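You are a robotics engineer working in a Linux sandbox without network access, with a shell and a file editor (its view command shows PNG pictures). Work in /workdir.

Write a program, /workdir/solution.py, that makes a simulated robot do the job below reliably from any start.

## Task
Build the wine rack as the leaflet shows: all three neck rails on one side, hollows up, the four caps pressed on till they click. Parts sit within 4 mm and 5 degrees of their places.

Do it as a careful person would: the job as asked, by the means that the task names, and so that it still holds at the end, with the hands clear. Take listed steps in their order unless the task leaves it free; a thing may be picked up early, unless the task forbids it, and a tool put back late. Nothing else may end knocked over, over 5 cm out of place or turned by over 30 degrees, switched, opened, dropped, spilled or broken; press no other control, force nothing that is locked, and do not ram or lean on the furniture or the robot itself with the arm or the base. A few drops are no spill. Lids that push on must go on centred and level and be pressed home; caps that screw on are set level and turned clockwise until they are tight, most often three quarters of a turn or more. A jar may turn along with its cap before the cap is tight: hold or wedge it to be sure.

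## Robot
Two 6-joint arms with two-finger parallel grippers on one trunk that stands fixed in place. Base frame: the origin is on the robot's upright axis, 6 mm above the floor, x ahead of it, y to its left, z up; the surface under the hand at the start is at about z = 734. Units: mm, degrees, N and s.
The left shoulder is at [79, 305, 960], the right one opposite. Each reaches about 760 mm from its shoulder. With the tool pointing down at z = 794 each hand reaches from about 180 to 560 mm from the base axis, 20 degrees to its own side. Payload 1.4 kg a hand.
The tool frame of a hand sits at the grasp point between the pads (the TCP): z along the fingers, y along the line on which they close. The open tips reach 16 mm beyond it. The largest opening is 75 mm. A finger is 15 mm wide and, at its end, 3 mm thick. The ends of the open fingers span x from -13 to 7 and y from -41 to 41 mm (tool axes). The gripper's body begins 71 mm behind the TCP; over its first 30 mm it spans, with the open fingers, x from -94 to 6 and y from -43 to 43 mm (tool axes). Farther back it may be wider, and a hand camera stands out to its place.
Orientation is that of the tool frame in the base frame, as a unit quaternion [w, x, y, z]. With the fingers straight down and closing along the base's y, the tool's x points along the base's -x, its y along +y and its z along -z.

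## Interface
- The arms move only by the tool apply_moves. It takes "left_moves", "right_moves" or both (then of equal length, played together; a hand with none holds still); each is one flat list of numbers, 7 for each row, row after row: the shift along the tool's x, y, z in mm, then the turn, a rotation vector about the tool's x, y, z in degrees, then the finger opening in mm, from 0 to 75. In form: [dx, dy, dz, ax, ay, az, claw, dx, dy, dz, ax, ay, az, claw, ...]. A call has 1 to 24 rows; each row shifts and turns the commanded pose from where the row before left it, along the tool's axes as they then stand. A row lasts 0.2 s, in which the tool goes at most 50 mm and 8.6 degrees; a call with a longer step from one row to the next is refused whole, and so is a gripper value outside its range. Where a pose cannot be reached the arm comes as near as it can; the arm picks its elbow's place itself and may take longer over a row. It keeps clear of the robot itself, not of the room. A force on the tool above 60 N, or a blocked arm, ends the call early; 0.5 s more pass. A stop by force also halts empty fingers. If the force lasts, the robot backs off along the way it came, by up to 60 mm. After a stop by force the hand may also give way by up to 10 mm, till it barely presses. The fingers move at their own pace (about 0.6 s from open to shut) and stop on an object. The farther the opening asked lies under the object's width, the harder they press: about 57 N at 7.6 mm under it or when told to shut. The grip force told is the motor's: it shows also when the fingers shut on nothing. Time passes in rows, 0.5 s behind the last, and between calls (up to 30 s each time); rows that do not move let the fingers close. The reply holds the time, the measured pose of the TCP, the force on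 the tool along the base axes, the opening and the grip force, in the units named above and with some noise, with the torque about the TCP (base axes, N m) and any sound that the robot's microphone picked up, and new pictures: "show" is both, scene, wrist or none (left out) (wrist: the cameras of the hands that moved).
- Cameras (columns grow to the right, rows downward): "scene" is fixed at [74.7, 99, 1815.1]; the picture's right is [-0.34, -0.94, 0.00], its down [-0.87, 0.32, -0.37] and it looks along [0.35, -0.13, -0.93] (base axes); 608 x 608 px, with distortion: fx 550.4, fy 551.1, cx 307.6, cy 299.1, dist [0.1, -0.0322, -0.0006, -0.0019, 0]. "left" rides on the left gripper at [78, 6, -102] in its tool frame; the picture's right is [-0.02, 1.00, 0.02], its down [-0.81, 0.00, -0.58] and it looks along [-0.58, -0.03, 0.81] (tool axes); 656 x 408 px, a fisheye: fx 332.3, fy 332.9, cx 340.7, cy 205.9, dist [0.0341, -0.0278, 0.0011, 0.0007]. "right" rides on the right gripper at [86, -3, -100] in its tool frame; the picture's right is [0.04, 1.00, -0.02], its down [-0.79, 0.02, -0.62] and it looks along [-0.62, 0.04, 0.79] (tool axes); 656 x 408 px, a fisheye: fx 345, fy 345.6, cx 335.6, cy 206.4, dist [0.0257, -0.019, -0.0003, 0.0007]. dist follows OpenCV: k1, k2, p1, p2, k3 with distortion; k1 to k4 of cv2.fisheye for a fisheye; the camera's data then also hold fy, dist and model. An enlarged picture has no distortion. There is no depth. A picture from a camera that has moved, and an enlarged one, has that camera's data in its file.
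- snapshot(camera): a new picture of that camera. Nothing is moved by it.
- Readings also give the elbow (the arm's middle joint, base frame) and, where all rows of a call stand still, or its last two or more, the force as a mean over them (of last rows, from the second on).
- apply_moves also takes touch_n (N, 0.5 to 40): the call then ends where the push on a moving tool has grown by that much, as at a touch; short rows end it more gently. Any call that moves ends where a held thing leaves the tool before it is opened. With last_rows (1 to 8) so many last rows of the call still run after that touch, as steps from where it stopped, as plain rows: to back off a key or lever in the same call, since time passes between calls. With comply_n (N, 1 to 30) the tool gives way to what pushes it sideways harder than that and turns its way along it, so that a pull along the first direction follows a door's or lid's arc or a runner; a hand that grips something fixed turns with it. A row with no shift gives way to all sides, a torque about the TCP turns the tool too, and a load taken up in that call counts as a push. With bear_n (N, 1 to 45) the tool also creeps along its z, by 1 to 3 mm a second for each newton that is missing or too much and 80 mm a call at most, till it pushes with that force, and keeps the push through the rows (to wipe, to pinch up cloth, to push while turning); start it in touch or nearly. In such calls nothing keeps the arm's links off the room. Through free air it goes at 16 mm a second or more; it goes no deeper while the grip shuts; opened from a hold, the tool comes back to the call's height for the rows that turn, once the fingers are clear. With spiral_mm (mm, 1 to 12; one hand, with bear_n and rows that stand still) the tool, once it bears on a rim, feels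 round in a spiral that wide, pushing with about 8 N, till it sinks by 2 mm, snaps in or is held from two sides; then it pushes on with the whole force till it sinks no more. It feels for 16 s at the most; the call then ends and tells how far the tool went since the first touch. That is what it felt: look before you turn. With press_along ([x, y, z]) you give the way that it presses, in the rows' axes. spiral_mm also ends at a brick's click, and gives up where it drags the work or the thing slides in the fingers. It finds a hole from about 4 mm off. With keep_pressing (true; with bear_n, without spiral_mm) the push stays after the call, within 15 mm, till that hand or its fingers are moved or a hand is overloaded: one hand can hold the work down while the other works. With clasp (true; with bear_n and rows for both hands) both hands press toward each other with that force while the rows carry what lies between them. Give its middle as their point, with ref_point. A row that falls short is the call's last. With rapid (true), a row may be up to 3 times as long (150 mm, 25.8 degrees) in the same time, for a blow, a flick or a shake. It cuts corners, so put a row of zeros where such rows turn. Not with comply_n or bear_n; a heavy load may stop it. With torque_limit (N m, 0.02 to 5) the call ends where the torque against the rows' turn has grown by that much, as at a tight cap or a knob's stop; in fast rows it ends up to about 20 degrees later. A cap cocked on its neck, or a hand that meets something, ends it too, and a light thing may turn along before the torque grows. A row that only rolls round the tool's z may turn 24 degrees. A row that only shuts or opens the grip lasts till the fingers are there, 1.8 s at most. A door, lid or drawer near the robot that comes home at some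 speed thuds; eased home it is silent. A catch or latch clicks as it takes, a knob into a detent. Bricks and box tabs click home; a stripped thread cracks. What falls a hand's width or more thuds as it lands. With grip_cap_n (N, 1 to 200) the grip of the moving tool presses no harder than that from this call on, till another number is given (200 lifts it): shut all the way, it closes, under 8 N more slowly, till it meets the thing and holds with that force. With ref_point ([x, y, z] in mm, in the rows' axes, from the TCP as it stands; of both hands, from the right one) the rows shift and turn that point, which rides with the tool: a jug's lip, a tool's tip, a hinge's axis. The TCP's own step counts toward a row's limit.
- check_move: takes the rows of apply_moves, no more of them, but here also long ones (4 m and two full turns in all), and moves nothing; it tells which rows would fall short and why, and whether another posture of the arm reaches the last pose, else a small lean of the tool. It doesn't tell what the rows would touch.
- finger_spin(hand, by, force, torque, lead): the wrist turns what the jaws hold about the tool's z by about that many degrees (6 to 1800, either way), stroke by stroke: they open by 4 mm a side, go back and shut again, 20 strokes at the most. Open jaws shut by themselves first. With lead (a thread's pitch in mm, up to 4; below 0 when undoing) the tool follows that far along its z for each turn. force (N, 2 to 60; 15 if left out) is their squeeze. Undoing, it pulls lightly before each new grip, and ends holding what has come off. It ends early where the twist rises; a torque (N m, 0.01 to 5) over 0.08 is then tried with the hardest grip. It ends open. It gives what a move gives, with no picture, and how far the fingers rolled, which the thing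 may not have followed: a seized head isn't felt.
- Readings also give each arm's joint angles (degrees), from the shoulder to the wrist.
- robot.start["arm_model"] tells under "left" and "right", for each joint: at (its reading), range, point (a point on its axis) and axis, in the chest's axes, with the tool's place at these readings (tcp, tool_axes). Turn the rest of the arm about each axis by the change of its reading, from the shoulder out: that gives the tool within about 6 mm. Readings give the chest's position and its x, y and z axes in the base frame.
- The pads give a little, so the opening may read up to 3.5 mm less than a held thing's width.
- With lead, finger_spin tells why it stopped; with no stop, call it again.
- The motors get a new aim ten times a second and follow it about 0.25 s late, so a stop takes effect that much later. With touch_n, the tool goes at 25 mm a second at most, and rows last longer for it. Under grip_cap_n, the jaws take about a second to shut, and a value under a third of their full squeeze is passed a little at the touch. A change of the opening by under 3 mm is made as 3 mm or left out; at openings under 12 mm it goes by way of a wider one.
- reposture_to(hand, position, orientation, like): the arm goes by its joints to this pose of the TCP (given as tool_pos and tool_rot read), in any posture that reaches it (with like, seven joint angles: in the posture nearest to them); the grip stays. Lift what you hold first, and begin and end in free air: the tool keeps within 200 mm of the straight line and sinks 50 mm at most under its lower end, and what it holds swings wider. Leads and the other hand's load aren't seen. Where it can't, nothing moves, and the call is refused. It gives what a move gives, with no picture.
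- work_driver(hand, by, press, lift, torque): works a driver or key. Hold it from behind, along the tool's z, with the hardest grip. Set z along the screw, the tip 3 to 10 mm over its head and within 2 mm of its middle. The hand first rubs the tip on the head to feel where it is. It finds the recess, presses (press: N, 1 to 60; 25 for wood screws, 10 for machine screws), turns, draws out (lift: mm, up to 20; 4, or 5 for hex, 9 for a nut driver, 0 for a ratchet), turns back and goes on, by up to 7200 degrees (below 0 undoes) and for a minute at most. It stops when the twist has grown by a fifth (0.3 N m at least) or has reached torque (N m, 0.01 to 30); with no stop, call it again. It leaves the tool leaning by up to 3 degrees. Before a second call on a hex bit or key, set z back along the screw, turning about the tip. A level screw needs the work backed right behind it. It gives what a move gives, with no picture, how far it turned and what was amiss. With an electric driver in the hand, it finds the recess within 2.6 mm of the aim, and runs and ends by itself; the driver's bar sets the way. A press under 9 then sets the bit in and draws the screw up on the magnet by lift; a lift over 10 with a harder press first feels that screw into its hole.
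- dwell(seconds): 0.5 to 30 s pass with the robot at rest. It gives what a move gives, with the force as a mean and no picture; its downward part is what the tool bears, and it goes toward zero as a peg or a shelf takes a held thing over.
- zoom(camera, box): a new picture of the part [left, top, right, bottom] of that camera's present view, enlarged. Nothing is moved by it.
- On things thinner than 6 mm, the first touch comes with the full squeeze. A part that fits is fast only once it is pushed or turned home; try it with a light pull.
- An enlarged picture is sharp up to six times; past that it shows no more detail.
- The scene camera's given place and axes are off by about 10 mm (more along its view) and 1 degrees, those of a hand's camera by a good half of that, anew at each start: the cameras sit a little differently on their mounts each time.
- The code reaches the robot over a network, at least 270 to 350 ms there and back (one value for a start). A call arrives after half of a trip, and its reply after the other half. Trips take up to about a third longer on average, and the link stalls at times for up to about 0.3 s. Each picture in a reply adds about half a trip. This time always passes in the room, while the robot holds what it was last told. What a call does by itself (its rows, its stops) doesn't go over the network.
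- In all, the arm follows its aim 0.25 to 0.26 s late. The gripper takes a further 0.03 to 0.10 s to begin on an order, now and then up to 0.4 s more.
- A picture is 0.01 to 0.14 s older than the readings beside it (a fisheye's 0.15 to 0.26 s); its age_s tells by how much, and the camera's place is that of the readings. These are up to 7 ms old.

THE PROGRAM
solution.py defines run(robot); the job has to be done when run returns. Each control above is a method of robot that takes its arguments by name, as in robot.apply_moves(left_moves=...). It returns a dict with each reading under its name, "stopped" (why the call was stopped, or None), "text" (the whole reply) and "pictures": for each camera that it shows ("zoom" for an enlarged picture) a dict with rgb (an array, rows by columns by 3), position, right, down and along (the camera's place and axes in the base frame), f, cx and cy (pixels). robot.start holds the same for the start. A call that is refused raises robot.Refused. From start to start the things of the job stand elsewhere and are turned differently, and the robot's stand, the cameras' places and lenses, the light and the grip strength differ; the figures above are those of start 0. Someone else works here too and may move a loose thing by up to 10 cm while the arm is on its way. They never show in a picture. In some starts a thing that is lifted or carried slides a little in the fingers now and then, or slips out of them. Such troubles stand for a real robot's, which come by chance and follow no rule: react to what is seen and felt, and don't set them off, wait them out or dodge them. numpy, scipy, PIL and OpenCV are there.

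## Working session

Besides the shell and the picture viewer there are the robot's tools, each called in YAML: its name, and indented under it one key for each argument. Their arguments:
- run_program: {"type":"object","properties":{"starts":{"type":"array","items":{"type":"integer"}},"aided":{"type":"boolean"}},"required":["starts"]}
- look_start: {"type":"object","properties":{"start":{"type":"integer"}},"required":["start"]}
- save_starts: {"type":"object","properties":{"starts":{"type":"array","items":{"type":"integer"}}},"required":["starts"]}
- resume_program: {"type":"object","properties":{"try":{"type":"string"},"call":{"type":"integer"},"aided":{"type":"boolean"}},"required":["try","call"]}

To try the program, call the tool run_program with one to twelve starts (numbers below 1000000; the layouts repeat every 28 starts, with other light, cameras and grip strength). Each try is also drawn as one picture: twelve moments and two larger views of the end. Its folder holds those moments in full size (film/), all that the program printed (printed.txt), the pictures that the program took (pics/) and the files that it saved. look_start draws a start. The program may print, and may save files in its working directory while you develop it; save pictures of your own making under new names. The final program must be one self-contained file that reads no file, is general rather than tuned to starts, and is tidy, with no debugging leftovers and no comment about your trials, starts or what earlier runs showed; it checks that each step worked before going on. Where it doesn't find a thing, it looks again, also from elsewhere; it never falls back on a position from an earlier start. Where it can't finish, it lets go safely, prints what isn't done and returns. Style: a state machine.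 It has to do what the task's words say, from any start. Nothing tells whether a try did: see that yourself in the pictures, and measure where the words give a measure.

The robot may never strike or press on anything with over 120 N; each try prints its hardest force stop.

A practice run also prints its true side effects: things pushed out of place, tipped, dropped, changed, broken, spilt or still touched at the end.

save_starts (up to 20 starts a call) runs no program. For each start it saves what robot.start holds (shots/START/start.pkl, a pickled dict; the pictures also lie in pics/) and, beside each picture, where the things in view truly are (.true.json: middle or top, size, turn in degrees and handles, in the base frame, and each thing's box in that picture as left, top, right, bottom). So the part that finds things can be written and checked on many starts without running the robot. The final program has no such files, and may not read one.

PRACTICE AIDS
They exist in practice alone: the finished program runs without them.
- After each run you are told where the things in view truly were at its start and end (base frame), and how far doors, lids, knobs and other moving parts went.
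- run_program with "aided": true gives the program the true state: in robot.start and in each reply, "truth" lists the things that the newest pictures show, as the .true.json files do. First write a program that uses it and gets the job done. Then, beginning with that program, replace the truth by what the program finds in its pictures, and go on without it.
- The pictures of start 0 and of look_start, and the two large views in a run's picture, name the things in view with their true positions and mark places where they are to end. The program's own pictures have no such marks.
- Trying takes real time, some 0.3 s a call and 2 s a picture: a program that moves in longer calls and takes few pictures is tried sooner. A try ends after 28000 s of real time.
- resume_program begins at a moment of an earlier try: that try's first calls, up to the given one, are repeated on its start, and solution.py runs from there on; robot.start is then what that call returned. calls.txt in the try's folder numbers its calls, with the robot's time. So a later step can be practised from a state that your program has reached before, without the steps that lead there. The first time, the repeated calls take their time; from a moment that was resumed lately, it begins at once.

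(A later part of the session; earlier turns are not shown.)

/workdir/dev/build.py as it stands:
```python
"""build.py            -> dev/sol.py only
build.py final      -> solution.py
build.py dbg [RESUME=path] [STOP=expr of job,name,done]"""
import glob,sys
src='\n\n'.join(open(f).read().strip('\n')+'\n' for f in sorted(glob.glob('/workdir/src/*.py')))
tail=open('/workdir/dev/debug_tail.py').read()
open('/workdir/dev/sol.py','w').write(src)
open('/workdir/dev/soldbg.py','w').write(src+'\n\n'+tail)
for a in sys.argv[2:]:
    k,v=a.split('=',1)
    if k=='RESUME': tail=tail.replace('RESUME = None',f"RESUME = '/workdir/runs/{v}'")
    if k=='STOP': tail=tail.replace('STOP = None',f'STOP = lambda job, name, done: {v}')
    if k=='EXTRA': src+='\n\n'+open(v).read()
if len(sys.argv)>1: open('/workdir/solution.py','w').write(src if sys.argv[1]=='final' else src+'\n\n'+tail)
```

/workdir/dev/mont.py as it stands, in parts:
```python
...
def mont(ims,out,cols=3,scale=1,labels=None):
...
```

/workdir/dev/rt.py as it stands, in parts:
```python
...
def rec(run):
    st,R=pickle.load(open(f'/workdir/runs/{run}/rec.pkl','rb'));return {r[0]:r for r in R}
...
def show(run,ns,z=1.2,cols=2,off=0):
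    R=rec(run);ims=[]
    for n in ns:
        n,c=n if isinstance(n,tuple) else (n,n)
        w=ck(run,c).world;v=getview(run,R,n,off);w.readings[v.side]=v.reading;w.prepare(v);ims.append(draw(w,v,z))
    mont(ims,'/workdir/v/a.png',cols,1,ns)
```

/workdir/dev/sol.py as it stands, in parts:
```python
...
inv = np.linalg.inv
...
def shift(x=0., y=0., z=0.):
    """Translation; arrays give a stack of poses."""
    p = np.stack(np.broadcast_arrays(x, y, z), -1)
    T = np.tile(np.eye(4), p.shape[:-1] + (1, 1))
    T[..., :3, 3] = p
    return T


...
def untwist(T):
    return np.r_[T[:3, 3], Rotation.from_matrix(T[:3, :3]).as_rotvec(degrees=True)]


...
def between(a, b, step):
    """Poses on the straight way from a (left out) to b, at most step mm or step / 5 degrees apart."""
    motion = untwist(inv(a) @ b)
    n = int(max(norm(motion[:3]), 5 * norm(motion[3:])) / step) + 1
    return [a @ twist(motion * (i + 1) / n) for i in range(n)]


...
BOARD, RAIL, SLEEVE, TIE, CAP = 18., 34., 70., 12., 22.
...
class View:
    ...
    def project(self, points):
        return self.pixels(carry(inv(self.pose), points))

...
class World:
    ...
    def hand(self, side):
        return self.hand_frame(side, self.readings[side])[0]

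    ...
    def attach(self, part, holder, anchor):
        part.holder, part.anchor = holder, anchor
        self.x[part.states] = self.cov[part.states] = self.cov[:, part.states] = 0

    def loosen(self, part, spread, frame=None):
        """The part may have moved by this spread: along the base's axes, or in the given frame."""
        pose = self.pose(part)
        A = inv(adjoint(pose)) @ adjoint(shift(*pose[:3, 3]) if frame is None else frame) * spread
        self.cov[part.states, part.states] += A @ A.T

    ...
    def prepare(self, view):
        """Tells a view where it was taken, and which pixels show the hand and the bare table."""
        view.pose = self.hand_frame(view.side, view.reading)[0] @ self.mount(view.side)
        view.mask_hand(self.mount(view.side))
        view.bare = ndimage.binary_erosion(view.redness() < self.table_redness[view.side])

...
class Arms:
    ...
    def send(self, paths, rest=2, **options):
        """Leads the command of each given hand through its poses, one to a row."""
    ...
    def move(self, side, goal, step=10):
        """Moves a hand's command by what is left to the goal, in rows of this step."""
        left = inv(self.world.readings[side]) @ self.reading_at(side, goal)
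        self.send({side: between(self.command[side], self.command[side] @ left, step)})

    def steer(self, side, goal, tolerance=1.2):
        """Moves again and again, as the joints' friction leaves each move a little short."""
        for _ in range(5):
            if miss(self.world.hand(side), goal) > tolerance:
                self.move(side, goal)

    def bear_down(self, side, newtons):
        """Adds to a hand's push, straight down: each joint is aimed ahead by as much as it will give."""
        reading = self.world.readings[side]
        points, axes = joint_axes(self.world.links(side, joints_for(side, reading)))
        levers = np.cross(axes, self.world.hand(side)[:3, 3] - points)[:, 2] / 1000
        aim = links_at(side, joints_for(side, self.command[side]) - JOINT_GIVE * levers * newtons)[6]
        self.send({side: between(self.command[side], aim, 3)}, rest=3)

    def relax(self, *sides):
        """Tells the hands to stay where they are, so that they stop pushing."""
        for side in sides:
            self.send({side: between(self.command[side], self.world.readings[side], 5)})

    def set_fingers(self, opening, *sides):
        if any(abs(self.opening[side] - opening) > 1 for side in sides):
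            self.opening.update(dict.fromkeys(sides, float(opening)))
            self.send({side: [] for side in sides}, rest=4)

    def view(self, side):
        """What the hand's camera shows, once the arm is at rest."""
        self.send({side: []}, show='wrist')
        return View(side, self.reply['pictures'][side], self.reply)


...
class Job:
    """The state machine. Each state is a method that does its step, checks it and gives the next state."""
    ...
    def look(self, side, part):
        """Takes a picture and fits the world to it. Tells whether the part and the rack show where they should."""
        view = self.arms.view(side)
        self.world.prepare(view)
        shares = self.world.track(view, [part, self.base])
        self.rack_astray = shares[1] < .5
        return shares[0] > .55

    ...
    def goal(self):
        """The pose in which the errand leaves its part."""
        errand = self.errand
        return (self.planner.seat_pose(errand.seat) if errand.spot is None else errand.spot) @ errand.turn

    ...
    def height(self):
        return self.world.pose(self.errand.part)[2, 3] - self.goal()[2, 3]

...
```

View /workdir/runs/017_start9/film.png

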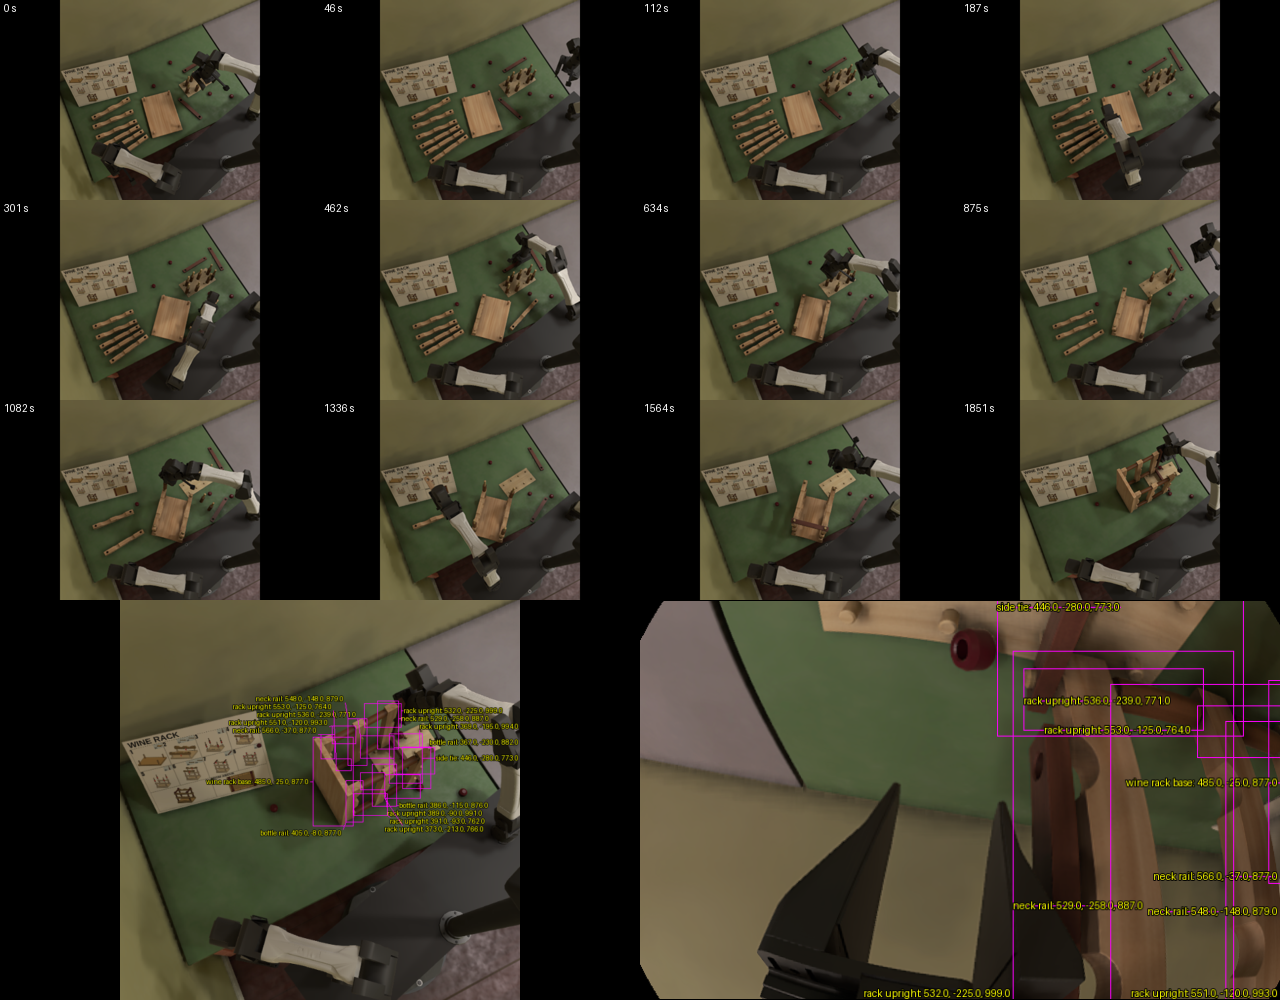

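```bash
cd /workdir/runs; grep -v '^$' 017_start9/printed.txt | awk '/done 16/{f=1} f' | cut -c1-200 | head -150
```

```text
CHOOSE #654 done 16 t1798 
REACH #654 done 16 t1799 right cap cost 5 tilt 40 lean 0 at [-5.6 -4.7 18.6] from [692.0 -197.5 740.3] to seat [505.9 10.2 1017.9]
  655 r4 gap42.3 F[-4.1 -2.2 -3.1] grip[-84.2 284.4 -310.7 1.4 20.0 2.2] 
  656 r18 gap42.3 F[0.8 -0.6 2.0] grip[-110.4 135.8 -190.9 4.0 6.8 7.0] 
  657 r18 gap42.3 F[-7.7 0.1 0.6] grip[2.0 -1.9 -52.7 0.3 0.4 0.5] 
  658 r2 gap42.3 F[-5.3 0.3 0.8] grip[2.1 -2.0 -52.6 0.3 0.4 0.5] 
    see base(215,0.93)[-0.6 0.0 -1.0 0.1 0.1 0.0] cap(86,0.85)[0.6 -0.8 -0.7 -0.1 0.0 -0.0] low: s1.0204
GRASP #658 done 16 t1808 
  659 r5 gap42.3 F[-9.2 -0.7 1.5] grip[-0.8 0.8 -30.3 0.0 -0.2 -0.4] 
  660 r5 gap42.3 F[-3.8 -0.4 1.0] grip[-0.6 -0.5 -4.7 -0.0 -0.2 0.0] 
  661 r3 gap42.3 F[-0.0 -1.2 3.0] grip[0.1 0.0 -1.2 0.1 -0.0 -0.0] 
  662 r4 gap24.9 F[-6.6 -1.0 2.4] grip[-1.2 -1.7 -0.9 0.2 -0.2 -0.2] 
  663 r4 gap24.9 F[-4.3 -0.3 -0.0] goal[227.4 -164.0 -270.5 -0.3 0.3 12.6] 
  664 r2 gap24.9 F[-2.9 -0.5 -0.2] goal[227.4 -164.0 -270.5 -0.3 0.3 12.6] 
    see base(0,0.80)[-0.0 -0.0 0.0 0.0 -0.0 -0.0] cap(101,0.35)[0.1 0.1 1.3 0.1 0.0 -0.0] low: c18(101,0.35) s1.0204
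    see base(0,0.80)[-0.0 -0.0 0.1 -0.0 -0.0 -0.0] cap(93,0.91)[-0.1 -0.0 4.6 -2.5 3.1 -0.0] low: s1.0204
CARRY #664 done 16 t1817 
  665 r20 gap24.9 F[10.6 3.7 4.4] goal[98.3 -53.5 -3.7 -1.9 1.3 2.7] 
  666 r19 gap24.9 F[5.1 3.3 2.9] goal[0.5 -1.4 22.0 -0.2 0.4 0.1] 
  667 r2 gap24.9 F[4.0 3.0 2.1] goal[0.5 -1.4 21.9 -0.2 0.4 0.1] 
    see base(949,0.91)[1.3 0.6 0.0 0.1 -0.0 0.1] cap(92,0.91)[1.2 1.0 0.2 0.9 -1.1 -0.0] low: s1.0204
INSERT #667 done 16 t1831 
  668 r3 gap24.9 F[-5.3 -4.5 -3.8] goal[-0.3 0.4 20.8 0.1 -0.4 -0.2] 
  669 r3 gap24.9 F[1.2 0.9 1.0] goal[0.2 -0.2 14.5 -0.2 0.1 -0.3] 
  670 r2 gap24.9 F[-2.9 -2.4 -2.0] goal[0.1 -0.1 14.6 -0.2 -0.0 -0.3] 
    see base(1071,0.94)[-0.2 0.1 -0.2 0.0 -0.0 -0.1] cap(92,0.91)[0.6 0.5 -0.0 0.4 -0.5 -0.0] low: s1.0203
  671 r3 gap24.9 F[-2.1 -1.0 -0.2] goal[0.2 0.5 14.9 0.1 0.0 0.1] 
  672 r6 gap24.9 F[5.2 4.1 3.1] goal[0.2 -0.7 4.5 -0.0 -0.0 0.2] 
PRESS #672 done 16 t1848 
  673 r8 gap24.9 F[-2.6 -1.6 0.6] goal[-0.7 -1.2 0.1 -0.5 0.4 0.1] 
  674 r8 gap24.9 F[1.3 1.0 7.3] goal[-0.5 -0.1 -1.2 -0.6 0.4 0.2] 
  675 r8 gap24.9 F[0.6 -0.0 11.0] goal[-0.0 0.6 -2.9 -0.5 0.4 0.1] 
  676 r8 gap24.9 F[0.0 -0.4 15.2] goal[-0.5 0.7 -4.6 -0.7 0.6 0.2] 
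  677 r8 gap24.9 F[-0.9 -0.7 17.8] goal[0.8 0.5 -7.8 -0.8 0.5 0.1] 
  678 r8 gap24.9 F[-0.4 -0.4 21.0] goal[0.5 0.2 -9.8 -1.1 0.7 0.1] 
  679 r8 gap24.9 F[0.1 -0.1 22.5] goal[-0.6 0.2 -15.0 -1.6 1.2 0.2] 
  680 r8 gap24.9 F[-1.1 -0.8 26.7] goal[0.2 0.1 -16.4 -1.7 1.1 0.2] 
  681 r8 gap24.9 F[-3.9 -3.3 28.0] goal[0.5 2.0 -17.3 -1.6 1.0 0.3] 
  682 r8 gap24.9 F[1.8 1.1 36.2] goal[2.1 2.5 -18.7 -1.4 0.7 0.2] 
  683 r8 gap24.9 F[5.3 4.7 40.8] goal[16.3 18.5 -1.5 3.2 -3.5 0.0] stops so far: 1 stopped in row 8 (right hand): the arm was blocked; the commanded pose is now the measured one stopped in row 8 (righ
TROUBLE stopped in row 8 (right hand): the arm was blocked; the commanded pose is now the measured one ['press', 'bear_down', 'send']
Trouble: stopped in row 8 (right hand): the arm was blocked; the commanded pose is now the measured one.
RECOVER #683 done 16 t2044 
  684 l3 gap38.9 F[-0.9 1.5 1.8] stops so far: 1 
  685 r3 gap24.9 F[-1.5 -1.2 5.2] goal[15.9 18.0 -1.5 3.0 -3.5 -0.0] stops so far: 1 
  686 r2 gap24.9 F[-1.8 -1.2 5.3] goal[15.9 18.0 -1.5 3.0 -3.5 -0.0] stops so far: 1 
    see base(1348,0.18)[-2.4 -2.8 0.6 -0.0 -0.0 0.5] cap(50,0.91)[-0.1 -0.1 0.4 0.3 -0.3 0.0] low: b0(1348,0.18) n3(785,0.37) n4(172,0.39) u11(155,0.11) s16(401,0.12) s1.0203
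    see base(1416,0.49)[-6.7 -8.3 -1.0 0.1 0.2 4.1] cap(42,0.91)[0.1 0.1 0.4 0.2 -0.2 -0.0] low: b0(1416,0.49) s16(476,0.31) s1.0204
    see base(1408,0.48)[-6.5 -7.1 -0.6 0.3 0.4 3.7] cap(42,0.91)[0.1 0.1 0.4 0.2 -0.2 -0.0] low: b0(1408,0.48) n3(780,0.35) s16(471,0.24) s1.0203
    see base(1408,0.48)[-6.5 -7.1 -0.6 0.3 0.4 3.7] cap(42,0.91)[0.1 0.1 0.4 0.2 -0.2 -0.0] low: b0(1408,0.48) n3(780,0.35) s16(471,0.24) s1.0203
CARRY #686 done 16 t2066 
  687 r13 gap24.9 F[-5.2 -2.5 -4.4] goal[-9.5 -9.3 6.9 -3.4 3.6 -0.3] stops so far: 1 
  688 r2 gap24.9 F[-2.8 -1.3 -2.7] goal[-9.5 -9.5 6.7 -3.5 3.6 -0.3] stops so far: 1 
    see base(1241,0.49)[1.1 2.8 -0.3 0.0 -0.0 -1.6] cap(92,0.88)[-0.0 -0.1 -0.1 -1.0 1.1 -0.0] low: b0(1241,0.49) n3(727,0.11) n4(482,0.23) u9(68,0.15) s1.0203
    see base(1204,0.63)[2.8 6.4 2.2 0.2 0.1 -2.6] cap(92,0.88)[-0.0 -0.0 -0.1 -1.0 1.1 -0.0] low: n3(730,0.16) u13(78,0.09) s1.0204
    see base(1204,0.70)[2.2 6.8 2.5 0.2 0.3 -2.6] cap(92,0.88)[-0.0 -0.0 -0.1 -1.0 1.1 -0.0] low: n3(730,0.17) u13(78,0.09) s1.0204
    see base(1204,0.70)[2.2 6.8 2.5 0.2 0.3 -2.6] cap(92,0.88)[-0.0 -0.0 -0.1 -1.0 1.1 -0.0] low: n3(730,0.17) u13(78,0.09) s1.0204
INSERT #688 done 16 t2102 
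  689 r6 gap24.9 F[6.1 3.6 3.3] goal[-3.0 -1.2 16.3 -0.8 0.7 0.8] stops so far: 1 
  690 r3 gap24.9 F[-2.7 -2.3 -1.9] goal[0.4 -0.1 20.2 0.2 -0.3 0.1] stops so far: 1 
  691 r3 gap24.9 F[5.9 3.8 2.7] goal[-0.5 -0.2 14.8 0.0 0.0 -0.0] stops so far: 1 
  692 r2 gap24.9 F[4.1 2.8 2.1] goal[-0.5 -0.2 14.8 0.0 0.0 -0.0] stops so far: 1 
    see base(1037,0.71)[2.1 -2.7 -0.5 0.0 -0.1 0.4] cap(91,0.91)[0.1 0.1 -0.1 -0.0 -0.1 -0.0] low: s1.0204
    see base(1055,0.94)[2.2 -3.3 -0.8 0.0 -0.2 0.7] cap(91,0.91)[0.1 0.1 -0.1 -0.0 -0.1 -0.0] low: s1.0204
  693 r3 gap24.9 F[-5.5 -4.4 -3.5] goal[1.1 -0.4 15.7 -0.2 -0.1 -0.4] stops so far: 1 
  694 r3 gap24.9 F[5.8 4.5 2.9] goal[0.0 -0.2 13.0 0.3 0.1 -0.2] stops so far: 1 
  695 r3 gap24.9 F[-4.0 -2.9 -2.7] goal[-0.1 -0.2 15.5 0.3 0.0 0.2] stops so far: 1 
  696 r3 gap24.9 F[0.1 -0.1 -0.3] goal[-0.0 0.7 13.7 -0.2 -0.0 0.1] stops so far: 1 
  697 r5 gap24.9 F[6.1 4.3 2.9] goal[-0.2 0.1 5.4 -0.2 -0.1 0.1] stops so far: 1 
PRESS #697 done 16 t2139 
  698 r8 gap24.9 F[3.8 2.6 4.1] goal[-2.3 -2.2 -0.1 -0.6 0.4 0.1] stops so far: 1 
  699 r8 gap24.9 F[0.9 0.4 6.5] goal[-2.4 -1.1 -1.6 -0.7 0.6 -0.1] stops so far: 1 
  700 r8 gap24.9 F[-2.0 -1.9 7.8] goal[-1.5 -1.2 -3.5 -0.5 0.5 0.0] stops so far: 1 
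  701 r8 gap24.9 F[-2.1 -1.8 12.7] goal[-0.7 -1.0 -5.4 -0.5 0.4 -0.1] stops so far: 1 
  702 r8 gap24.9 F[-1.5 -1.5 16.7] goal[-0.4 -1.0 -6.9 -0.5 0.5 0.0] stops so far: 1 
  703 r8 gap24.9 F[0.5 0.3 21.5] goal[-1.3 -1.5 -10.3 -0.7 0.6 -0.0] stops so far: 1 
  704 r8 gap24.9 F[1.0 0.6 22.7] goal[-1.5 -1.8 -15.8 -1.2 1.1 -0.0] stops so far: 1 
  705 r8 gap24.9 F[1.6 1.2 26.7] goal[-1.9 -1.6 -16.8 -1.0 1.0 0.1] stops so far: 1 
  706 r8 gap24.9 F[-0.0 -0.4 30.1] goal[-0.7 -0.5 -18.7 -1.2 0.9 -0.1] stops so far: 1 
  707 r8 gap24.9 F[-4.9 -3.6 31.0] goal[0.2 -0.6 -20.2 -1.1 0.9 0.0] stops so far: 1 
  708 r8 gap24.9 F[-2.5 -1.1 4.9] goal[14.7 14.0 -1.8 3.3 -3.3 -0.4] stops so far: 2 stopped in row 6 (right hand): the arm was blocked; the commanded pose is now the measured one stopped in row 6 (ri
TROUBLE stopped in row 6 (right hand): the arm was blocked; the commanded pose is now the measured one ['press', 'bear_down', 'send']
Trouble: stopped in row 6 (right hand): the arm was blocked; the commanded pose is now the measured one.
RECOVER #708 done 16 t2333 
  709 l3 gap38.9 F[-0.5 0.2 1.4] stops so far: 2 
  710 r3 gap24.9 F[-2.5 -1.4 5.5] goal[13.9 13.6 -1.8 3.0 -3.1 -0.5] stops so far: 2 
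  711 r2 gap24.9 F[-2.6 -1.9 5.4] goal[13.8 13.6 -1.9 3.1 -3.0 -0.3] stops so far: 2 
    see base(1331,0.40)[-1.5 -1.0 -1.1 0.1 0.0 0.7] cap(41,0.90)[0.1 0.1 0.5 0.3 -0.3 -0.0] low: b0(1331,0.40) n3(769,0.20) u11(201,0.31) s1.0204
    see base(1314,0.38)[-1.8 -1.1 -1.2 0.2 0.1 0.9] cap(41,0.90)[0.1 0.1 0.5 0.3 -0.3 -0.0] low: b0(1314,0.38) n3(766,0.20) u11(200,0.24) s1.0204
    see base(1310,0.39)[-1.6 -0.9 -1.1 0.4 0.0 0.8] cap(41,0.90)[0.1 0.1 0.5 0.3 -0.3 -0.0] low: b0(1310,0.39) n3(765,0.20) u11(200,0.23) s1.0204
    see base(1310,0.39)[-1.5 -0.9 -1.1 0.4 0.0 0.8] cap(41,0.90)[0.1 0.1 0.5 0.3 -0.3 -0.0] low: b0(1310,0.39) n3(765,0.20) u11(200,0.23) s1.0204
CARRY #711 done 16 t2353 
  712 r10 gap24.9 F[-4.8 -3.1 -4.2] goal[-8.0 -8.3 6.5 -3.3 3.3 -0.2] stops so far: 2 
  713 r2 gap24.9 F[-3.6 -2.2 -3.6] goal[-8.1 -8.6 6.2 -3.4 3.3 -0.2] stops so far: 2 
    see base(1259,0.43)[-0.4 4.5 0.7 -0.0 -0.1 -0.4] cap(92,0.57)[-0.2 -0.2 -0.1 -0.5 0.6 -0.0] low: b0(1259,0.43) n3(747,0.12) u13(75,0.09) s16(414,0.36) s1.0205
    see base(1256,0.45)[-0.1 5.1 1.2 -0.1 -0.1 -0.6] cap(93,0.71)[-2.3 -2.0 -0.2 0.4 -0.4 -0.0] low: b0(1256,0.45) n3(749,0.11) u13(75,0.09) s16(407,0.38) s1.0205
    see base(1234,0.63)[-1.1 5.3 1.4 -0.4 0.3 -0.7] cap(92,0.57)[-0.0 -0.1 0.0 -0.6 0.4 -0.0] low: n3(734,0.12) u13(76,0.09) s1.0205
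    see base(1234,0.63)[-1.1 5.3 1.4 -0.4 0.3 -0.7] cap(95,0.71)[-3.7 -3.2 -0.1 -0.4 0.6 -0.0] low: n3(734,0.12) u13(76,0.09) s1.0205
INSERT #713 done 16 t2385 
  714 r5 gap24.9 F[4.0 2.6 2.4] goal[-4.1 -3.8 16.5 -1.0 1.0 0.5] stops so far: 2 
  715 r3 gap24.9 F[-6.2 -4.5 -3.6] goal[0.2 0.6 21.4 -0.0 -0.3 0.2] stops so far: 2 
  716 r3 gap24.9 F[6.1 4.2 3.2] goal[0.1 -0.1 13.7 -0.2 -0.1 0.0] stops so far: 2 
  717 r3 gap24.9 F[-0.8 -0.6 -0.8] goal[-0.2 -0.1 16.5 0.3 0.0 -0.2] stops so far: 2 
  718 r2 gap24.9 F[-2.8 -1.5 -1.9] goal[-0.2 -0.0 16.5 0.3 0.0 -0.2] stops so far: 2 
    see base(1051,0.90)[0.8 -4.7 -0.9 0.1 -0.1 0.1] cap(93,0.91)[1.9 1.6 0.2 -0.4 0.5 -0.0] low: s1.0205
  719 r3 gap24.9 F[4.2 3.5 2.4] goal[0.1 -0.5 12.8 0.1 0.3 0.0] stops so far: 2 
  720 r3 gap24.9 F[-4.5 -3.6 -3.8] goal[-0.4 0.4 14.8 0.0 -0.1 0.1] stops so far: 2 
  721 r6 gap24.9 F[6.1 4.4 3.0] goal[-0.4 -0.2 4.3 -0.1 0.0 -0.0] stops so far: 2 
PRESS #721 done 16 t2421 
  722 r8 gap24.9 F[-1.4 -1.2 1.2] goal[-1.9 -2.3 0.2 -0.7 0.6 0.0] stops so far: 2 
  723 r8 gap24.9 F[3.2 2.1 8.3] goal[-0.5 -1.6 -1.1 -0.5 0.3 -0.1] stops so far: 2 
  724 r8 gap24.9 F[-1.4 -1.2 8.8] goal[-0.6 -1.2 -3.1 -0.6 0.5 -0.1] stops so far: 2 
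  725 r8 gap24.9 F[-2.6 -1.3 12.5] goal[-0.7 -1.8 -5.2 -0.6 0.5 -0.2] stops so far: 2 
  726 r8 gap24.9 F[-0.7 -0.5 17.6] goal[-0.8 -1.5 -8.1 -0.7 0.7 -0.2] stops so far: 2 
  727 r8 gap24.9 F[-1.8 -1.4 19.4] goal[-0.8 -0.8 -11.0 -0.9 0.8 -0.0] stops so far: 2 
  728 r8 gap24.9 F[1.0 0.2 23.2] goal[-1.2 -2.1 -15.8 -1.2 1.1 -0.1] stops so far: 2 
  729 r8 gap24.9 F[2.3 1.5 27.9] goal[-1.3 -2.7 -16.9 -1.3 1.0 -0.1] stops so far: 2 
  730 r8 gap24.9 F[-3.8 -3.0 28.6] goal[-0.7 -2.0 -18.6 -1.4 0.9 -0.1] stops so far: 2 
  731 r8 gap24.9 F[2.2 1.4 36.2] goal[0.0 -1.7 -20.0 -1.1 0.6 -0.0] stops so far: 2 
  732 r8 gap24.9 F[-4.1 -2.3 4.7] goal[14.7 13.0 -0.4 3.5 -3.5 -0.4] stops so far: 3 stopped in row 5 (right hand): the arm was blocked; the commanded pose is now the measured one stopped in row 5 (ri
TROUBLE stopped in row 5 (right hand): the arm was blocked; the commanded pose is now the measured one ['press', 'bear_down', 'send']
Trouble: stopped in row 5 (right hand): the arm was blocked; the commanded pose is now the measured one.
RECOVER #732 done 16 t2608 
  733 l3 gap38.9 F[-0.5 0.8 1.4] stops so far: 3 
  734 r3 gap24.9 F[-3.3 -2.2 5.5] goal[10.5 9.2 -2.9 2.4 -2.7 -0.3] stops so far: 3 
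  735 r9 gap24.9 F[-6.5 -4.7 -4.6] goal[0.9 -1.0 3.5 -1.6 0.9 -0.0] stops so far: 3 
  736 r2 gap24.9 F[-3.9 -2.6 -2.4] goal[0.8 -1.1 3.5 -1.7 0.9 -0.0] stops so far: 3 
    see base(1232,0.85)[-0.0 1.5 -0.2 0.1 -0.1 0.1] cap(91,0.91)[2.3 2.0 1.5 0.3 -0.3 -0.0] low: s1.0204
CARRY #736 done 16 t2658 
  737 r5 gap24.9 F[-1.1 -1.0 -2.3] goal[-9.5 -10.3 5.4 -4.3 3.6 0.1] stops so far: 3 
  738 r2 gap24.9 F[3.5 2.4 1.1] goal[-9.6 -10.4 5.3 -4.3 3.6 0.1] stops so far: 3 
    see base(1271,0.41)[0.4 5.2 -0.6 0.0 0.1 -1.6] cap(91,0.88)[-0.1 -0.1 -0.4 0.1 -0.1 -0.0] low: b0(1271,0.41) n3(735,0.18) u9(74,0.20) s16(424,0.32) s1.0204
    see base(1255,0.39)[0.7 5.1 -0.9 -0.1 0.1 -1.9] cap(91,0.88)[-0.1 -0.1 -0.4 0.1 -0.1 -0.0] low: b0(1255,0.39) n3(731,0.12) u9(74,0.20) s16(416,0.22) s1.0204
    see base(1259,0.38)[1.0 3.7 -1.7 -0.9 0.1 -2.0] cap(91,0.88)[-0.1 -0.1 -0.4 0.1 -0.1 -0.0] low: b0(1259,0.38) n3(737,0.09) u9(67,0.27) s16(451,0.17) s1.0204
    see base(1259,0.38)[1.0 3.7 -1.7 -0.9 0.1 -2.0] cap(91,0.88)[-0.1 -0.0 -0.4 0.1 -0.1 -0.0] low: b0(1259,0.38) n3(737,0.09) u9(67,0.27) s16(451,0.17) s1.0204
TROUBLE the cap or the rack does not show where it should ['carry']
Trouble: the cap or the rack does not show where it should.
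RECOVER #738 done 16 t2701 
  739 l3 gap38.9 F[-0.6 1.0 1.5] stops so far: 3 
  740 r8 gap24.9 F[3.2 1.9 7.8] goal[-5.5 -4.5 2.7 -5.0 4.0 1.5] stops so far: 3 
  741 r8 gap24.9 F[-6.6 -4.6 -5.5] goal[-14.8 -13.9 9.8 -8.2 7.0 1.6] stops so far: 3 
  742 r2 gap24.9 F[-2.4 -1.5 -2.8] goal[-15.0 -13.9 9.7 -8.2 7.0 1.6] stops so far: 3 
    see base(1495,0.44)[1.4 8.5 -0.4 -0.0 -0.0 -1.5] cap(91,0.91)[-0.1 -0.0 -0.1 1.5 -1.6 0.0] low: b0(1495,0.44) n1(76,0.18) n3(724,0.18) u13(92,0.09) s16(447,0.41) s1.0203
    see base(1493,0.52)[2.1 9.5 0.5 -0.0 -0.0 -1.9] cap(91,0.91)[-0.1 -0.0 -0.1 1.5 -1.6 0.0] low: n1(80,0.20) n3(725,0.26) u11(101,0.30) u13(92,0.12) s1.0204
    see base(1479,0.47)[2.2 9.5 0.9 -0.2 0.2 -2.3] cap(91,0.91)[-0.1 -0.0 -0.1 1.5 -1.6 0.0] low: b0(1479,0.47) n1(80,0.17) n3(724,0.30) u11(99,0.46) u13(93,0.09) s16(355,0.29) s1.0204
    see base(1479,0.46)[2.2 9.5 0.9 -0.2 0.2 -2.3] cap(91,0.91)[-0.1 0.0 -0.1 1.5 -1.6 0.0] low: b0(1479,0.46) n1(80,0.17) n3(723,0.30) u11(99,0.46) u13(93,0.09) s16(356,0.29) s1.0204
CARRY #742 done 16 t2745 
  743 r13 gap24.9 F[1.4 1.3 -0.7] goal[-8.9 -10.6 6.5 -4.4 3.6 0.4] stops so far: 3 
  744 r2 gap24.9 F[1.4 0.6 -1.0] goal[-9.1 -10.5 6.5 -4.4 3.6 0.4] stops so far: 3 
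    see base(1380,0.41)[-0.2 0.4 0.3 -0.0 0.0 -0.5] cap(91,0.92)[0.1 0.1 0.1 1.1 -1.5 0.0] low: b0(1380,0.41) n3(722,0.13) u9(70,0.35) u13(94,0.25) s16(443,0.43) s1.0204
```

```bash
cd /workdir/dev; grep -c heard ../runs/017_start9/printed.txt; grep heard ../runs/017_start9/printed.txt | cut -c1-200; python - <<'EOF'
from rt import *
run='017_start9'
R=rec(run)
print(R[682][3]['text']);print(R[683][3]['text']);print(R[682][3].keys())
show(run,[(664,667),(670,672),(686,688),(711,713)],z=1.3)
EOF
```

```text
1
  759 r19 gap0.0 F[0.9 0.2 1.4] goal[-76.5 130.5 121.6 -5.2 6.6 16.2] heard: thud stops so far: 3 stopped in row 17 (right hand): the held thing left the tool; the commanded pose is now the measured o
clock: 1681.8
left_tool_pos: [181.5, 399.9, 997.2]
left_tool_rot: [0.0, -0.34, 0.94, 0.002]
left_force: [2.2, 0.3, 1.1]
left_mean force: [1.67, 0.24, 1.05]
left_wrist_torque: [0.07, -0.03, -0.01]
left_finger_gap: 38.9
left_grip_force: 0.0
left_joint angles: [-39.4, -15.4, 0.0, 113.9, 81.5, 90.2, 0.4]
left_elbow: [20.9, 267.8, 1214.0]
right_tool_pos: [497.4, -1.9, 1009.6]
right_tool_rot: [0.321, -0.243, 0.913, 0.067]
right_force: [1.3, 0.7, 34.7]
right_mean force: [1.8, 1.15, 36.21]
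right_wrist_torque: [0.3, -0.47, 0.01]
right_finger_gap: 24.9
right_grip_force: 58.0
right_joint angles: [35.7, 34.3, 0.0, 58.5, 49.2, 95.6, 4.0]
right_elbow: [196.9, -201.1, 1178.2]
right joints allow a turn about the tool's z of: [110.0, -120.0]
chest position: [-0.5, 0.1, 959.9]
chest axes: [[1.0, 0.0, 0.0006], [0.0, 1.0, 0.0], [-0.0006, 0.0, 1.0]]
clock: 1684.0
left_tool_pos: [181.5, 400.1, 997.1]
left_tool_rot: [-0.001, -0.341, 0.94, 0.002]
left_force: [0.9, -0.5, 0.1]
left_mean force: [1.98, 1.39, 0.94]
left_wrist_torque: [0.02, 0.04, 0.02]
left_finger_gap: 38.9
left_grip_force: 0.0
left_joint angles: [-39.4, -15.4, 0.0, 113.9, 81.4, 90.2, 0.4]
left_elbow: [21.0, 268.0, 1214.9]
right_tool_pos: [514.2, 9.8, 1024.9]
right_tool_rot: [0.369, -0.234, 0.896, 0.083]
right_force: [-2.8, -1.4, 5.1]
right_mean force: [5.28, 4.7, 40.75]
right_wrist_torque: [0.07, -0.09, 0.0]
right_finger_gap: 24.9
right_grip_force: 57.7
right_joint angles: [35.7, 33.7, 0.0, 59.0, 43.1, 95.9, 4.1]
right_elbow: [195.0, -203.0, 1179.9]
right joints allow a turn about the tool's z of: [110.0, -120.0]
chest position: [-0.2, 0.1, 959.9]
chest axes: [[1.0, 0.0, 0.0002], [0.0, 1.0, 0.0], [-0.0002, 0.0, 1.0]]
stops so far: 1
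stopped in row 8 (right hand): the arm was blocked; the commanded pose is now the measured one
dict_keys(['stopped', 'text', 'clock', 'left_tool_pos', 'left_tool_rot', 'left_force', 'left_mean force', 'left_wrist_torque', 'left_finger_gap', 'left_grip_force', 'left_joint angles', 'left_elbow', 'right_tool_pos', 'right_tool_rot', 'right_force', 'right_mean force', 'right_wrist_torque', 'right_finger_gap', 'right_grip_force', 'right_joint angles', 'right_elbow', "right joints allow a turn about the tool's z of", 'chest position', 'chest axes', 'pictures'])
```

View /workdir/v/a.png

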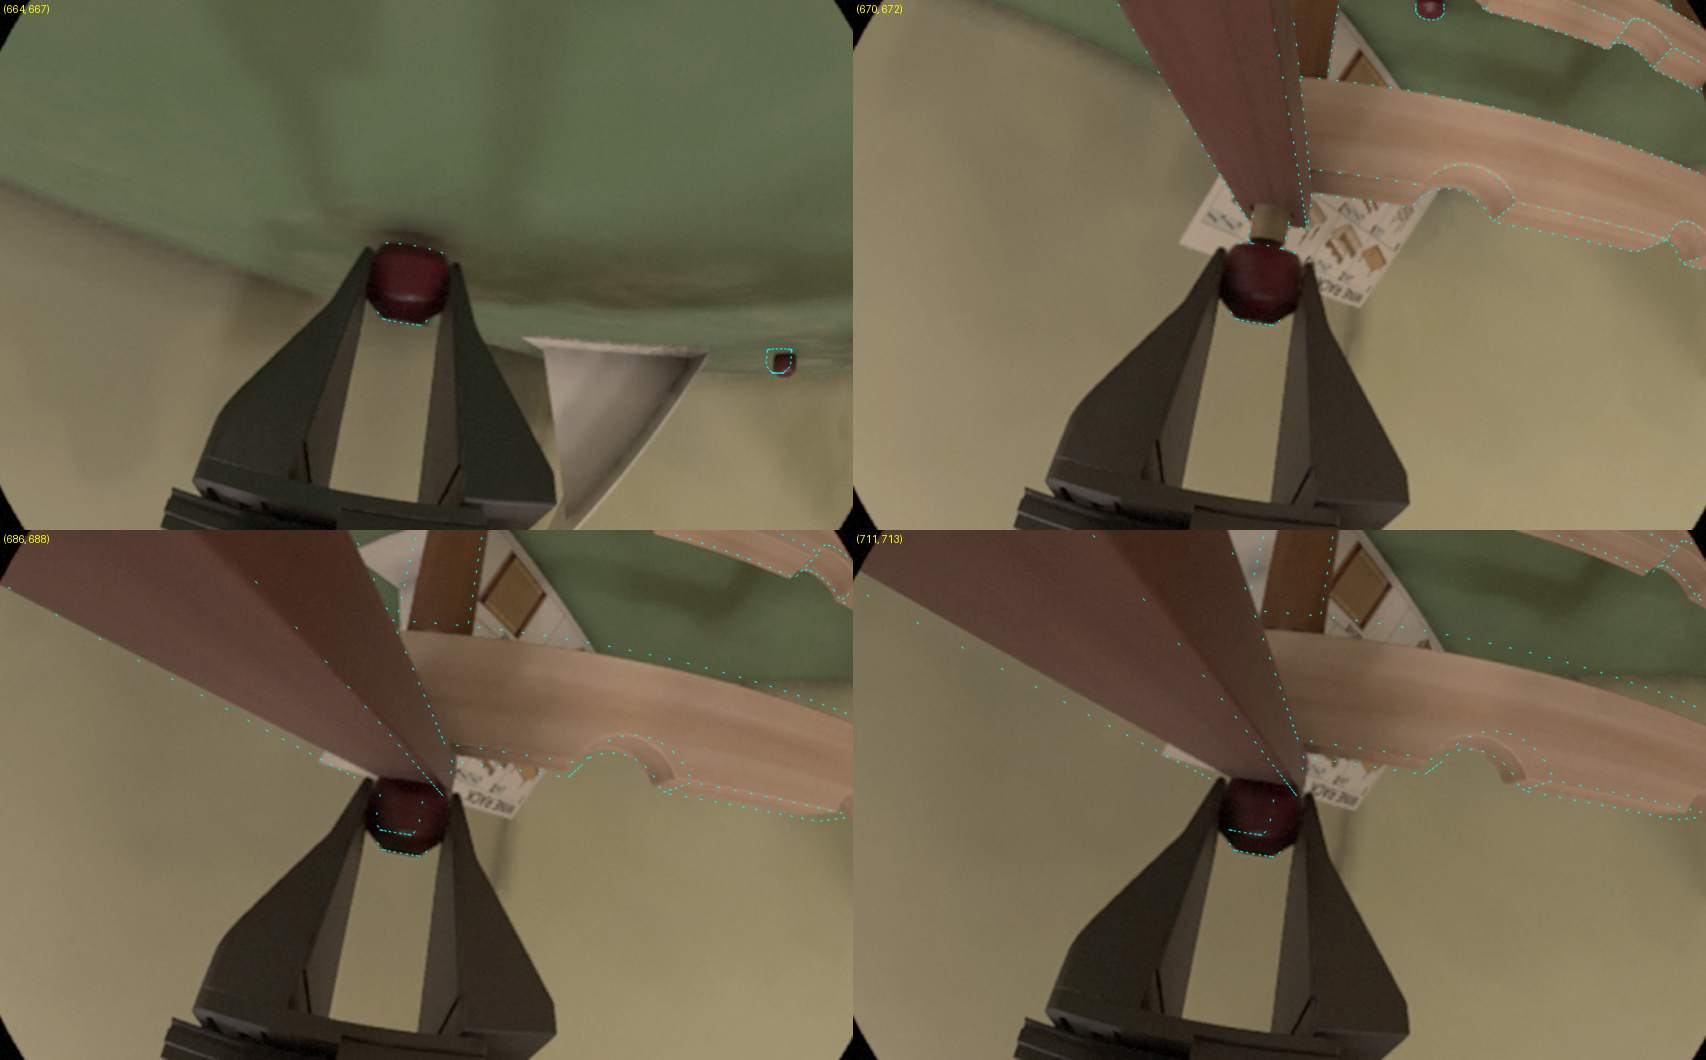

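```bash
cd /workdir/dev; cat > x2.py <<'EOF'
def _zoom(job, side, point, name, half=45):
    from PIL import Image
    v = job.arms.view(side); job.world.prepare(v)
    u, w = v.project(np.array(point, float)[None])[0]
    r = job.arms.robot.zoom(camera=side, box=[int(u - half * 1.6), int(w - half), int(u + half * 1.6), int(w + half)])
    Image.fromarray(r['pictures']['zoom']['rgb']).save(name + '.png')
def press(self):
    arms, world, side, part, seat = self.arms, self.world, self.errand.side, self.errand.part, self.errand.seat
    arms.bear_down(side, 4)
    _zoom(self, side, self.goal()[:3, 3], 'z0')
    arms.relax(side)
    arms.set_fingers(42, side)
    world.attach(part, self.base, seat.anchor @ self.errand.turn); world.loosen(part, (.3, .3, 2, .2, .2, .1))
    self.look(side, part); print('cap height', self.height())
    _zoom(self, side, self.goal()[:3, 3], 'z1')
    R = world.hand(side).copy(); R[:3, 3] = 0
    home = world.hand(side)
    over = lambda h: shift(*self.goal()[:3, 3] + (CAP * world.scale + h) * Z) @ R @ shift(-5, 0, -16)
    arms.move(side, shift(z=35) @ world.hand(side))
    arms.set_fingers(0, side)
    arms.steer(side, over(6)); self.look(side, part); arms.steer(side, over(3))
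    _zoom(self, side, self.goal()[:3, 3] + 10 * Z, 'z2')
    eased = arms.command[side]
    for _ in range(9):
        arms.bear_down(side, 4); print('tip', untwist(inv(shift(*over(0)[:3, 3])) @ shift(*world.hand(side)[:3, 3]))[:3], 'lag', untwist(inv(arms.command[side]) @ world.readings[side]))
        if arms.clicks: break
    _zoom(self, side, self.goal()[:3, 3] + 0 * Z, 'z3')
    arms.send({side: between(arms.command[side], eased, 8)})
    arms.set_fingers(42, side)
    arms.steer(side, home); self.look(side, part); print('cap height', self.height())
    _zoom(self, side, self.goal()[:3, 3], 'z4')
Job.press = press
EOF
python build.py dbg RESUME=017_start9/ck0672_press.pkl EXTRA=x2.py; sed -n 670,676p ../runs/017_start9/calls.txt | cut -c1-100
```

```text
670 1654.0 s apply_moves
671 1655.8 s apply_moves
672 1657.8 s apply_moves
673 1660.2 s apply_moves
674 1662.6 s apply_moves
675 1665.0 s apply_moves
676 1667.4 s apply_moves
```

resume_program:
  try: "017_start9"
  call: 672

```text
start 9: the program ran to its end; ended at 1722 s after 37 calls; force stops 0; side effects: the hand isn't clear of rack post; picture: runs/018_start9/film.png
truly, at the start (base frame, mm): wine rack base middle [427.0, 83.0, 779.0], turned -23.0 degrees; neck rail middle [373.0, 376.0, 757.0], turned -93.0 degrees; bottle rail middle [519.0, 365.0, 757.0], turned -105.0 degrees; rack upright middle [440.0, -146.0, 813.0], turned 118.0 degrees; rack upright middle [410.0, -204.0, 813.0], turned 142.0 degrees; rack upright middle [407.0, -303.0, 813.0], turned -157.0 degrees; rack upright middle [409.0, -340.0, 813.0], turned -117.0 degrees; neck rail middle [424.0, 376.0, 757.0], turned -97.0 degrees; bottle rail middle [586.0, 345.0, 757.0], turned -105.0 degrees; rack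 upright middle [480.0, -179.0, 813.0], turned 111.0 degrees; rack upright middle [485.0, -224.0, 813.0], turned -157.0 degrees; rack upright middle [468.0, -273.0, 813.0], turned 114.0 degrees; rack upright middle [453.0, -348.0, 813.0], turned -65.0 degrees; neck rail middle [469.0, 376.0, 757.0], turned -99.0 degrees; bottle rail middle [655.0, 314.0, 757.0], turned -98.0 degrees; side tie middle [562.0, -328.0, 746.0], turned -95.0 degrees
truly, at the end (base frame, mm): wine rack base middle [364.0, 49.0, 778.0], turned -53.0 degrees; neck rail middle [430.0, 98.0, 775.0], turned 127.0 degrees; bottle rail middle [299.0, 0.0, 882.0], turned 127.0 degrees; rack upright middle [361.0, 189.0, 858.0], turned 147.0 degrees; rack upright middle [230.0, 91.0, 858.0], turned -170.0 degrees; rack upright middle [498.0, 7.0, 964.0], turned -124.0 degrees; rack upright middle [230.0, 92.0, 964.0], turned 32.0 degrees; neck rail middle [430.0, 98.0, 988.0], turned 127.0 degrees; bottle rail middle [299.0, 0.0, 988.0], turned 127.0 degrees; rack upright middle [498.0, 6.0, 858.0], turned 118.0 degrees; rack upright middle [361.0, 190.0, 964.0], turned -127.0 degrees; rack upright middle [368.0, -92.0, 858.0], turned 147.0 degrees; rack upright middle [368.0, -92.0, 964.0], turned -39.0 degrees; neck rail middle [430.0, 98.0, 882.0], turned 127.0 degrees; bottle rail middle [299.0, 0.0, 775.0], turned 127.0 degrees; side tie middle [434.0, -42.0, 1011.0], turned -143.0 degrees
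```

```bash
cd /workdir/runs/018_start9; grep -v '^$' printed.txt | cut -c1-200; cd /workdir/dev; python - <<'EOF'
from rt import *
ims=[np.array(Image.open(f'/workdir/runs/018_start9/z{i}.png')) for i in range(5)]
print([i.shape for i in ims])
mont(ims,'/workdir/v/a.png',3,1,range(5))
EOF
```

```text
PRESS #672 done 16 t1829 
  673 r8 gap24.9 F[-2.7 -1.9 0.6] goal[-0.8 -1.2 0.2 -0.6 0.5 0.2] 
  674 r2 gap24.9 F[-3.6 -2.5 -0.4] goal[-0.9 -1.1 0.2 -0.6 0.5 0.2] 
  675 4.44 times; it has an f, cx and cy of its own 
  676 r4 gap24.9 F[-3.4 -2.4 -2.4] goal[0.1 -0.8 1.1 -0.6 0.4 0.1] 
  677 r4 gap41.8 F[3.2 2.4 1.5] goal[-0.5 -1.4 -0.9 -0.8 0.5 0.0] 
  678 r2 gap41.8 F[3.0 2.3 1.4] 
    see base(1420,0.90)[-0.8 0.2 0.3 0.1 0.0 0.0] cap(112,0.85)[0.7 -0.3 1.1 -0.1 0.1 0.0] low: s1.0203
cap height 0.8890360296854851
  679 r2 gap41.8 F[3.4 2.4 1.7] 
  680 4.44 times; it has an f, cx and cy of its own 
  681 r6 gap41.8 F[-5.3 -3.9 -3.4] 
  682 r4 gap0.0 F[-1.2 -1.1 -0.8] 
  683 r3 gap0.0 F[-5.0 -3.1 -3.3] 
  684 r3 gap0.0 F[5.7 4.6 3.2] 
  685 r3 gap0.0 F[-6.1 -4.0 -4.3] 
  686 r3 gap0.0 F[5.9 4.2 3.5] 
  687 r3 gap0.0 F[-6.3 -4.5 -4.6] 
  688 r2 gap0.0 F[-3.6 -2.6 -2.6] 
    see base(972,0.91)[0.1 0.4 -0.6 0.0 -0.0 0.0] cap(109,0.74)[-0.1 -0.1 -0.7 -0.0 0.1 0.0] low: s1.0203
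    see base(969,0.92)[0.2 0.4 -0.6 0.1 -0.1 0.1] cap(109,0.74)[0.1 0.1 -0.8 -0.0 0.1 0.1] low: s1.0203
    see base(966,0.92)[0.3 0.5 -0.6 0.1 -0.1 0.1] cap(109,0.74)[0.2 0.2 -0.9 -0.1 0.2 0.1] low: s1.0203
    see base(966,0.92)[0.3 0.5 -0.6 0.1 -0.1 0.1] cap(109,0.74)[0.2 0.2 -0.9 -0.1 0.2 0.1] low: s1.0203
  689 r3 gap0.0 F[2.5 2.2 1.2] 
  690 r3 gap0.0 F[0.2 0.5 -0.3] 
  691 r2 gap0.0 F[0.4 0.7 0.2] 
  692 4.37 times; it has an f, cx and cy of its own 
  693 r8 gap0.0 F[-4.0 -2.9 0.1] 
tip [-1.5 -0.4 -0.0] lag [-6.9 -0.4 -1.3  0.3 -1.4  0.2]
  694 r8 gap0.0 F[3.3 2.4 9.3] 
tip [ 0.1  0.4 -1.4] lag [-18.3  -0.5  -3.1   0.1  -4.4   0.4]
  695 r8 gap0.0 F[-4.1 -3.2 8.1] 
tip [ 0.1  0.8 -2.4] lag [-28.4  -0.1  -6.7   0.1  -6.5   0.7]
  696 r8 gap0.0 F[-2.7 -2.3 12.0] 
tip [ 1.1  2.0 -4.4] lag [-38.8   0.3  -9.2   0.1  -9.2   0.8]
  697 r8 gap0.0 F[-2.5 -1.5 16.4] 
tip [ 2.0  1.7 -6.2] lag [-48.4  -0.4 -12.7   0.1 -11.8   1.0]
  698 r8 gap0.0 F[-3.1 -2.3 18.7] 
tip [ 2.5  2.0 -9.4] lag [-57.0  -0.4 -15.5   0.0 -13.9   1.1]
  699 r8 gap0.0 F[-2.9 -2.1 20.7] 
tip [ -0.0   1.2 -14.6] lag [-61.9   0.2 -18.0   0.0 -15.4   1.1]
  700 r8 gap0.0 F[-4.5 -3.0 24.1] 
tip [  2.1   2.2 -16.0] lag [-72.2  -0.1 -22.2   0.1 -18.1   1.4]
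  701 r8 gap0.0 F[-2.0 -1.6 29.0] 
tip [  4.1   3.0 -17.1] lag [-82.3  -0.7 -27.2   0.1 -20.8   1.5]
  702 r2 gap0.0 F[-2.8 -2.0 28.2] 
  703 4.41 times; it has an f, cx and cy of its own 
  704 r17 gap0.0 F[-0.9 -0.3 -1.2] 
  705 r4 gap41.8 F[0.6 0.1 0.2] 
  706 r5 gap41.8 F[4.8 3.8 2.4] 
  707 r2 gap41.8 F[3.3 2.6 1.8] 
    see base(1457,0.85)[-0.2 -0.1 0.3 0.1 0.0 -0.0] cap(112,0.74)[0.4 0.2 0.2 -0.1 0.1 -0.0] low: s1.0202
    see base(1454,0.85)[-0.2 -0.0 0.3 0.1 0.0 -0.0] cap(111,0.74)[0.4 0.2 0.2 -0.1 0.1 -0.0] low: s1.0202
    see base(1453,0.84)[-0.2 0.0 0.3 0.1 0.0 -0.0] cap(111,0.74)[0.4 0.2 0.2 -0.1 0.1 -0.0] low: s1.0203
    see base(1453,0.84)[-0.2 0.0 0.3 0.1 0.0 -0.0] cap(111,0.74)[0.4 0.2 0.2 -0.1 0.1 -0.0] low: s1.0203
cap height 0.8475190767268259
  708 r2 gap41.8 F[3.6 2.6 1.9] 
  709 4.45 times; it has an f, cx and cy of its own 
END t2053 cpu5
[(656, 656, 3), (656, 656, 3), (656, 656, 3), (656, 656, 3), (656, 656, 3)]
```

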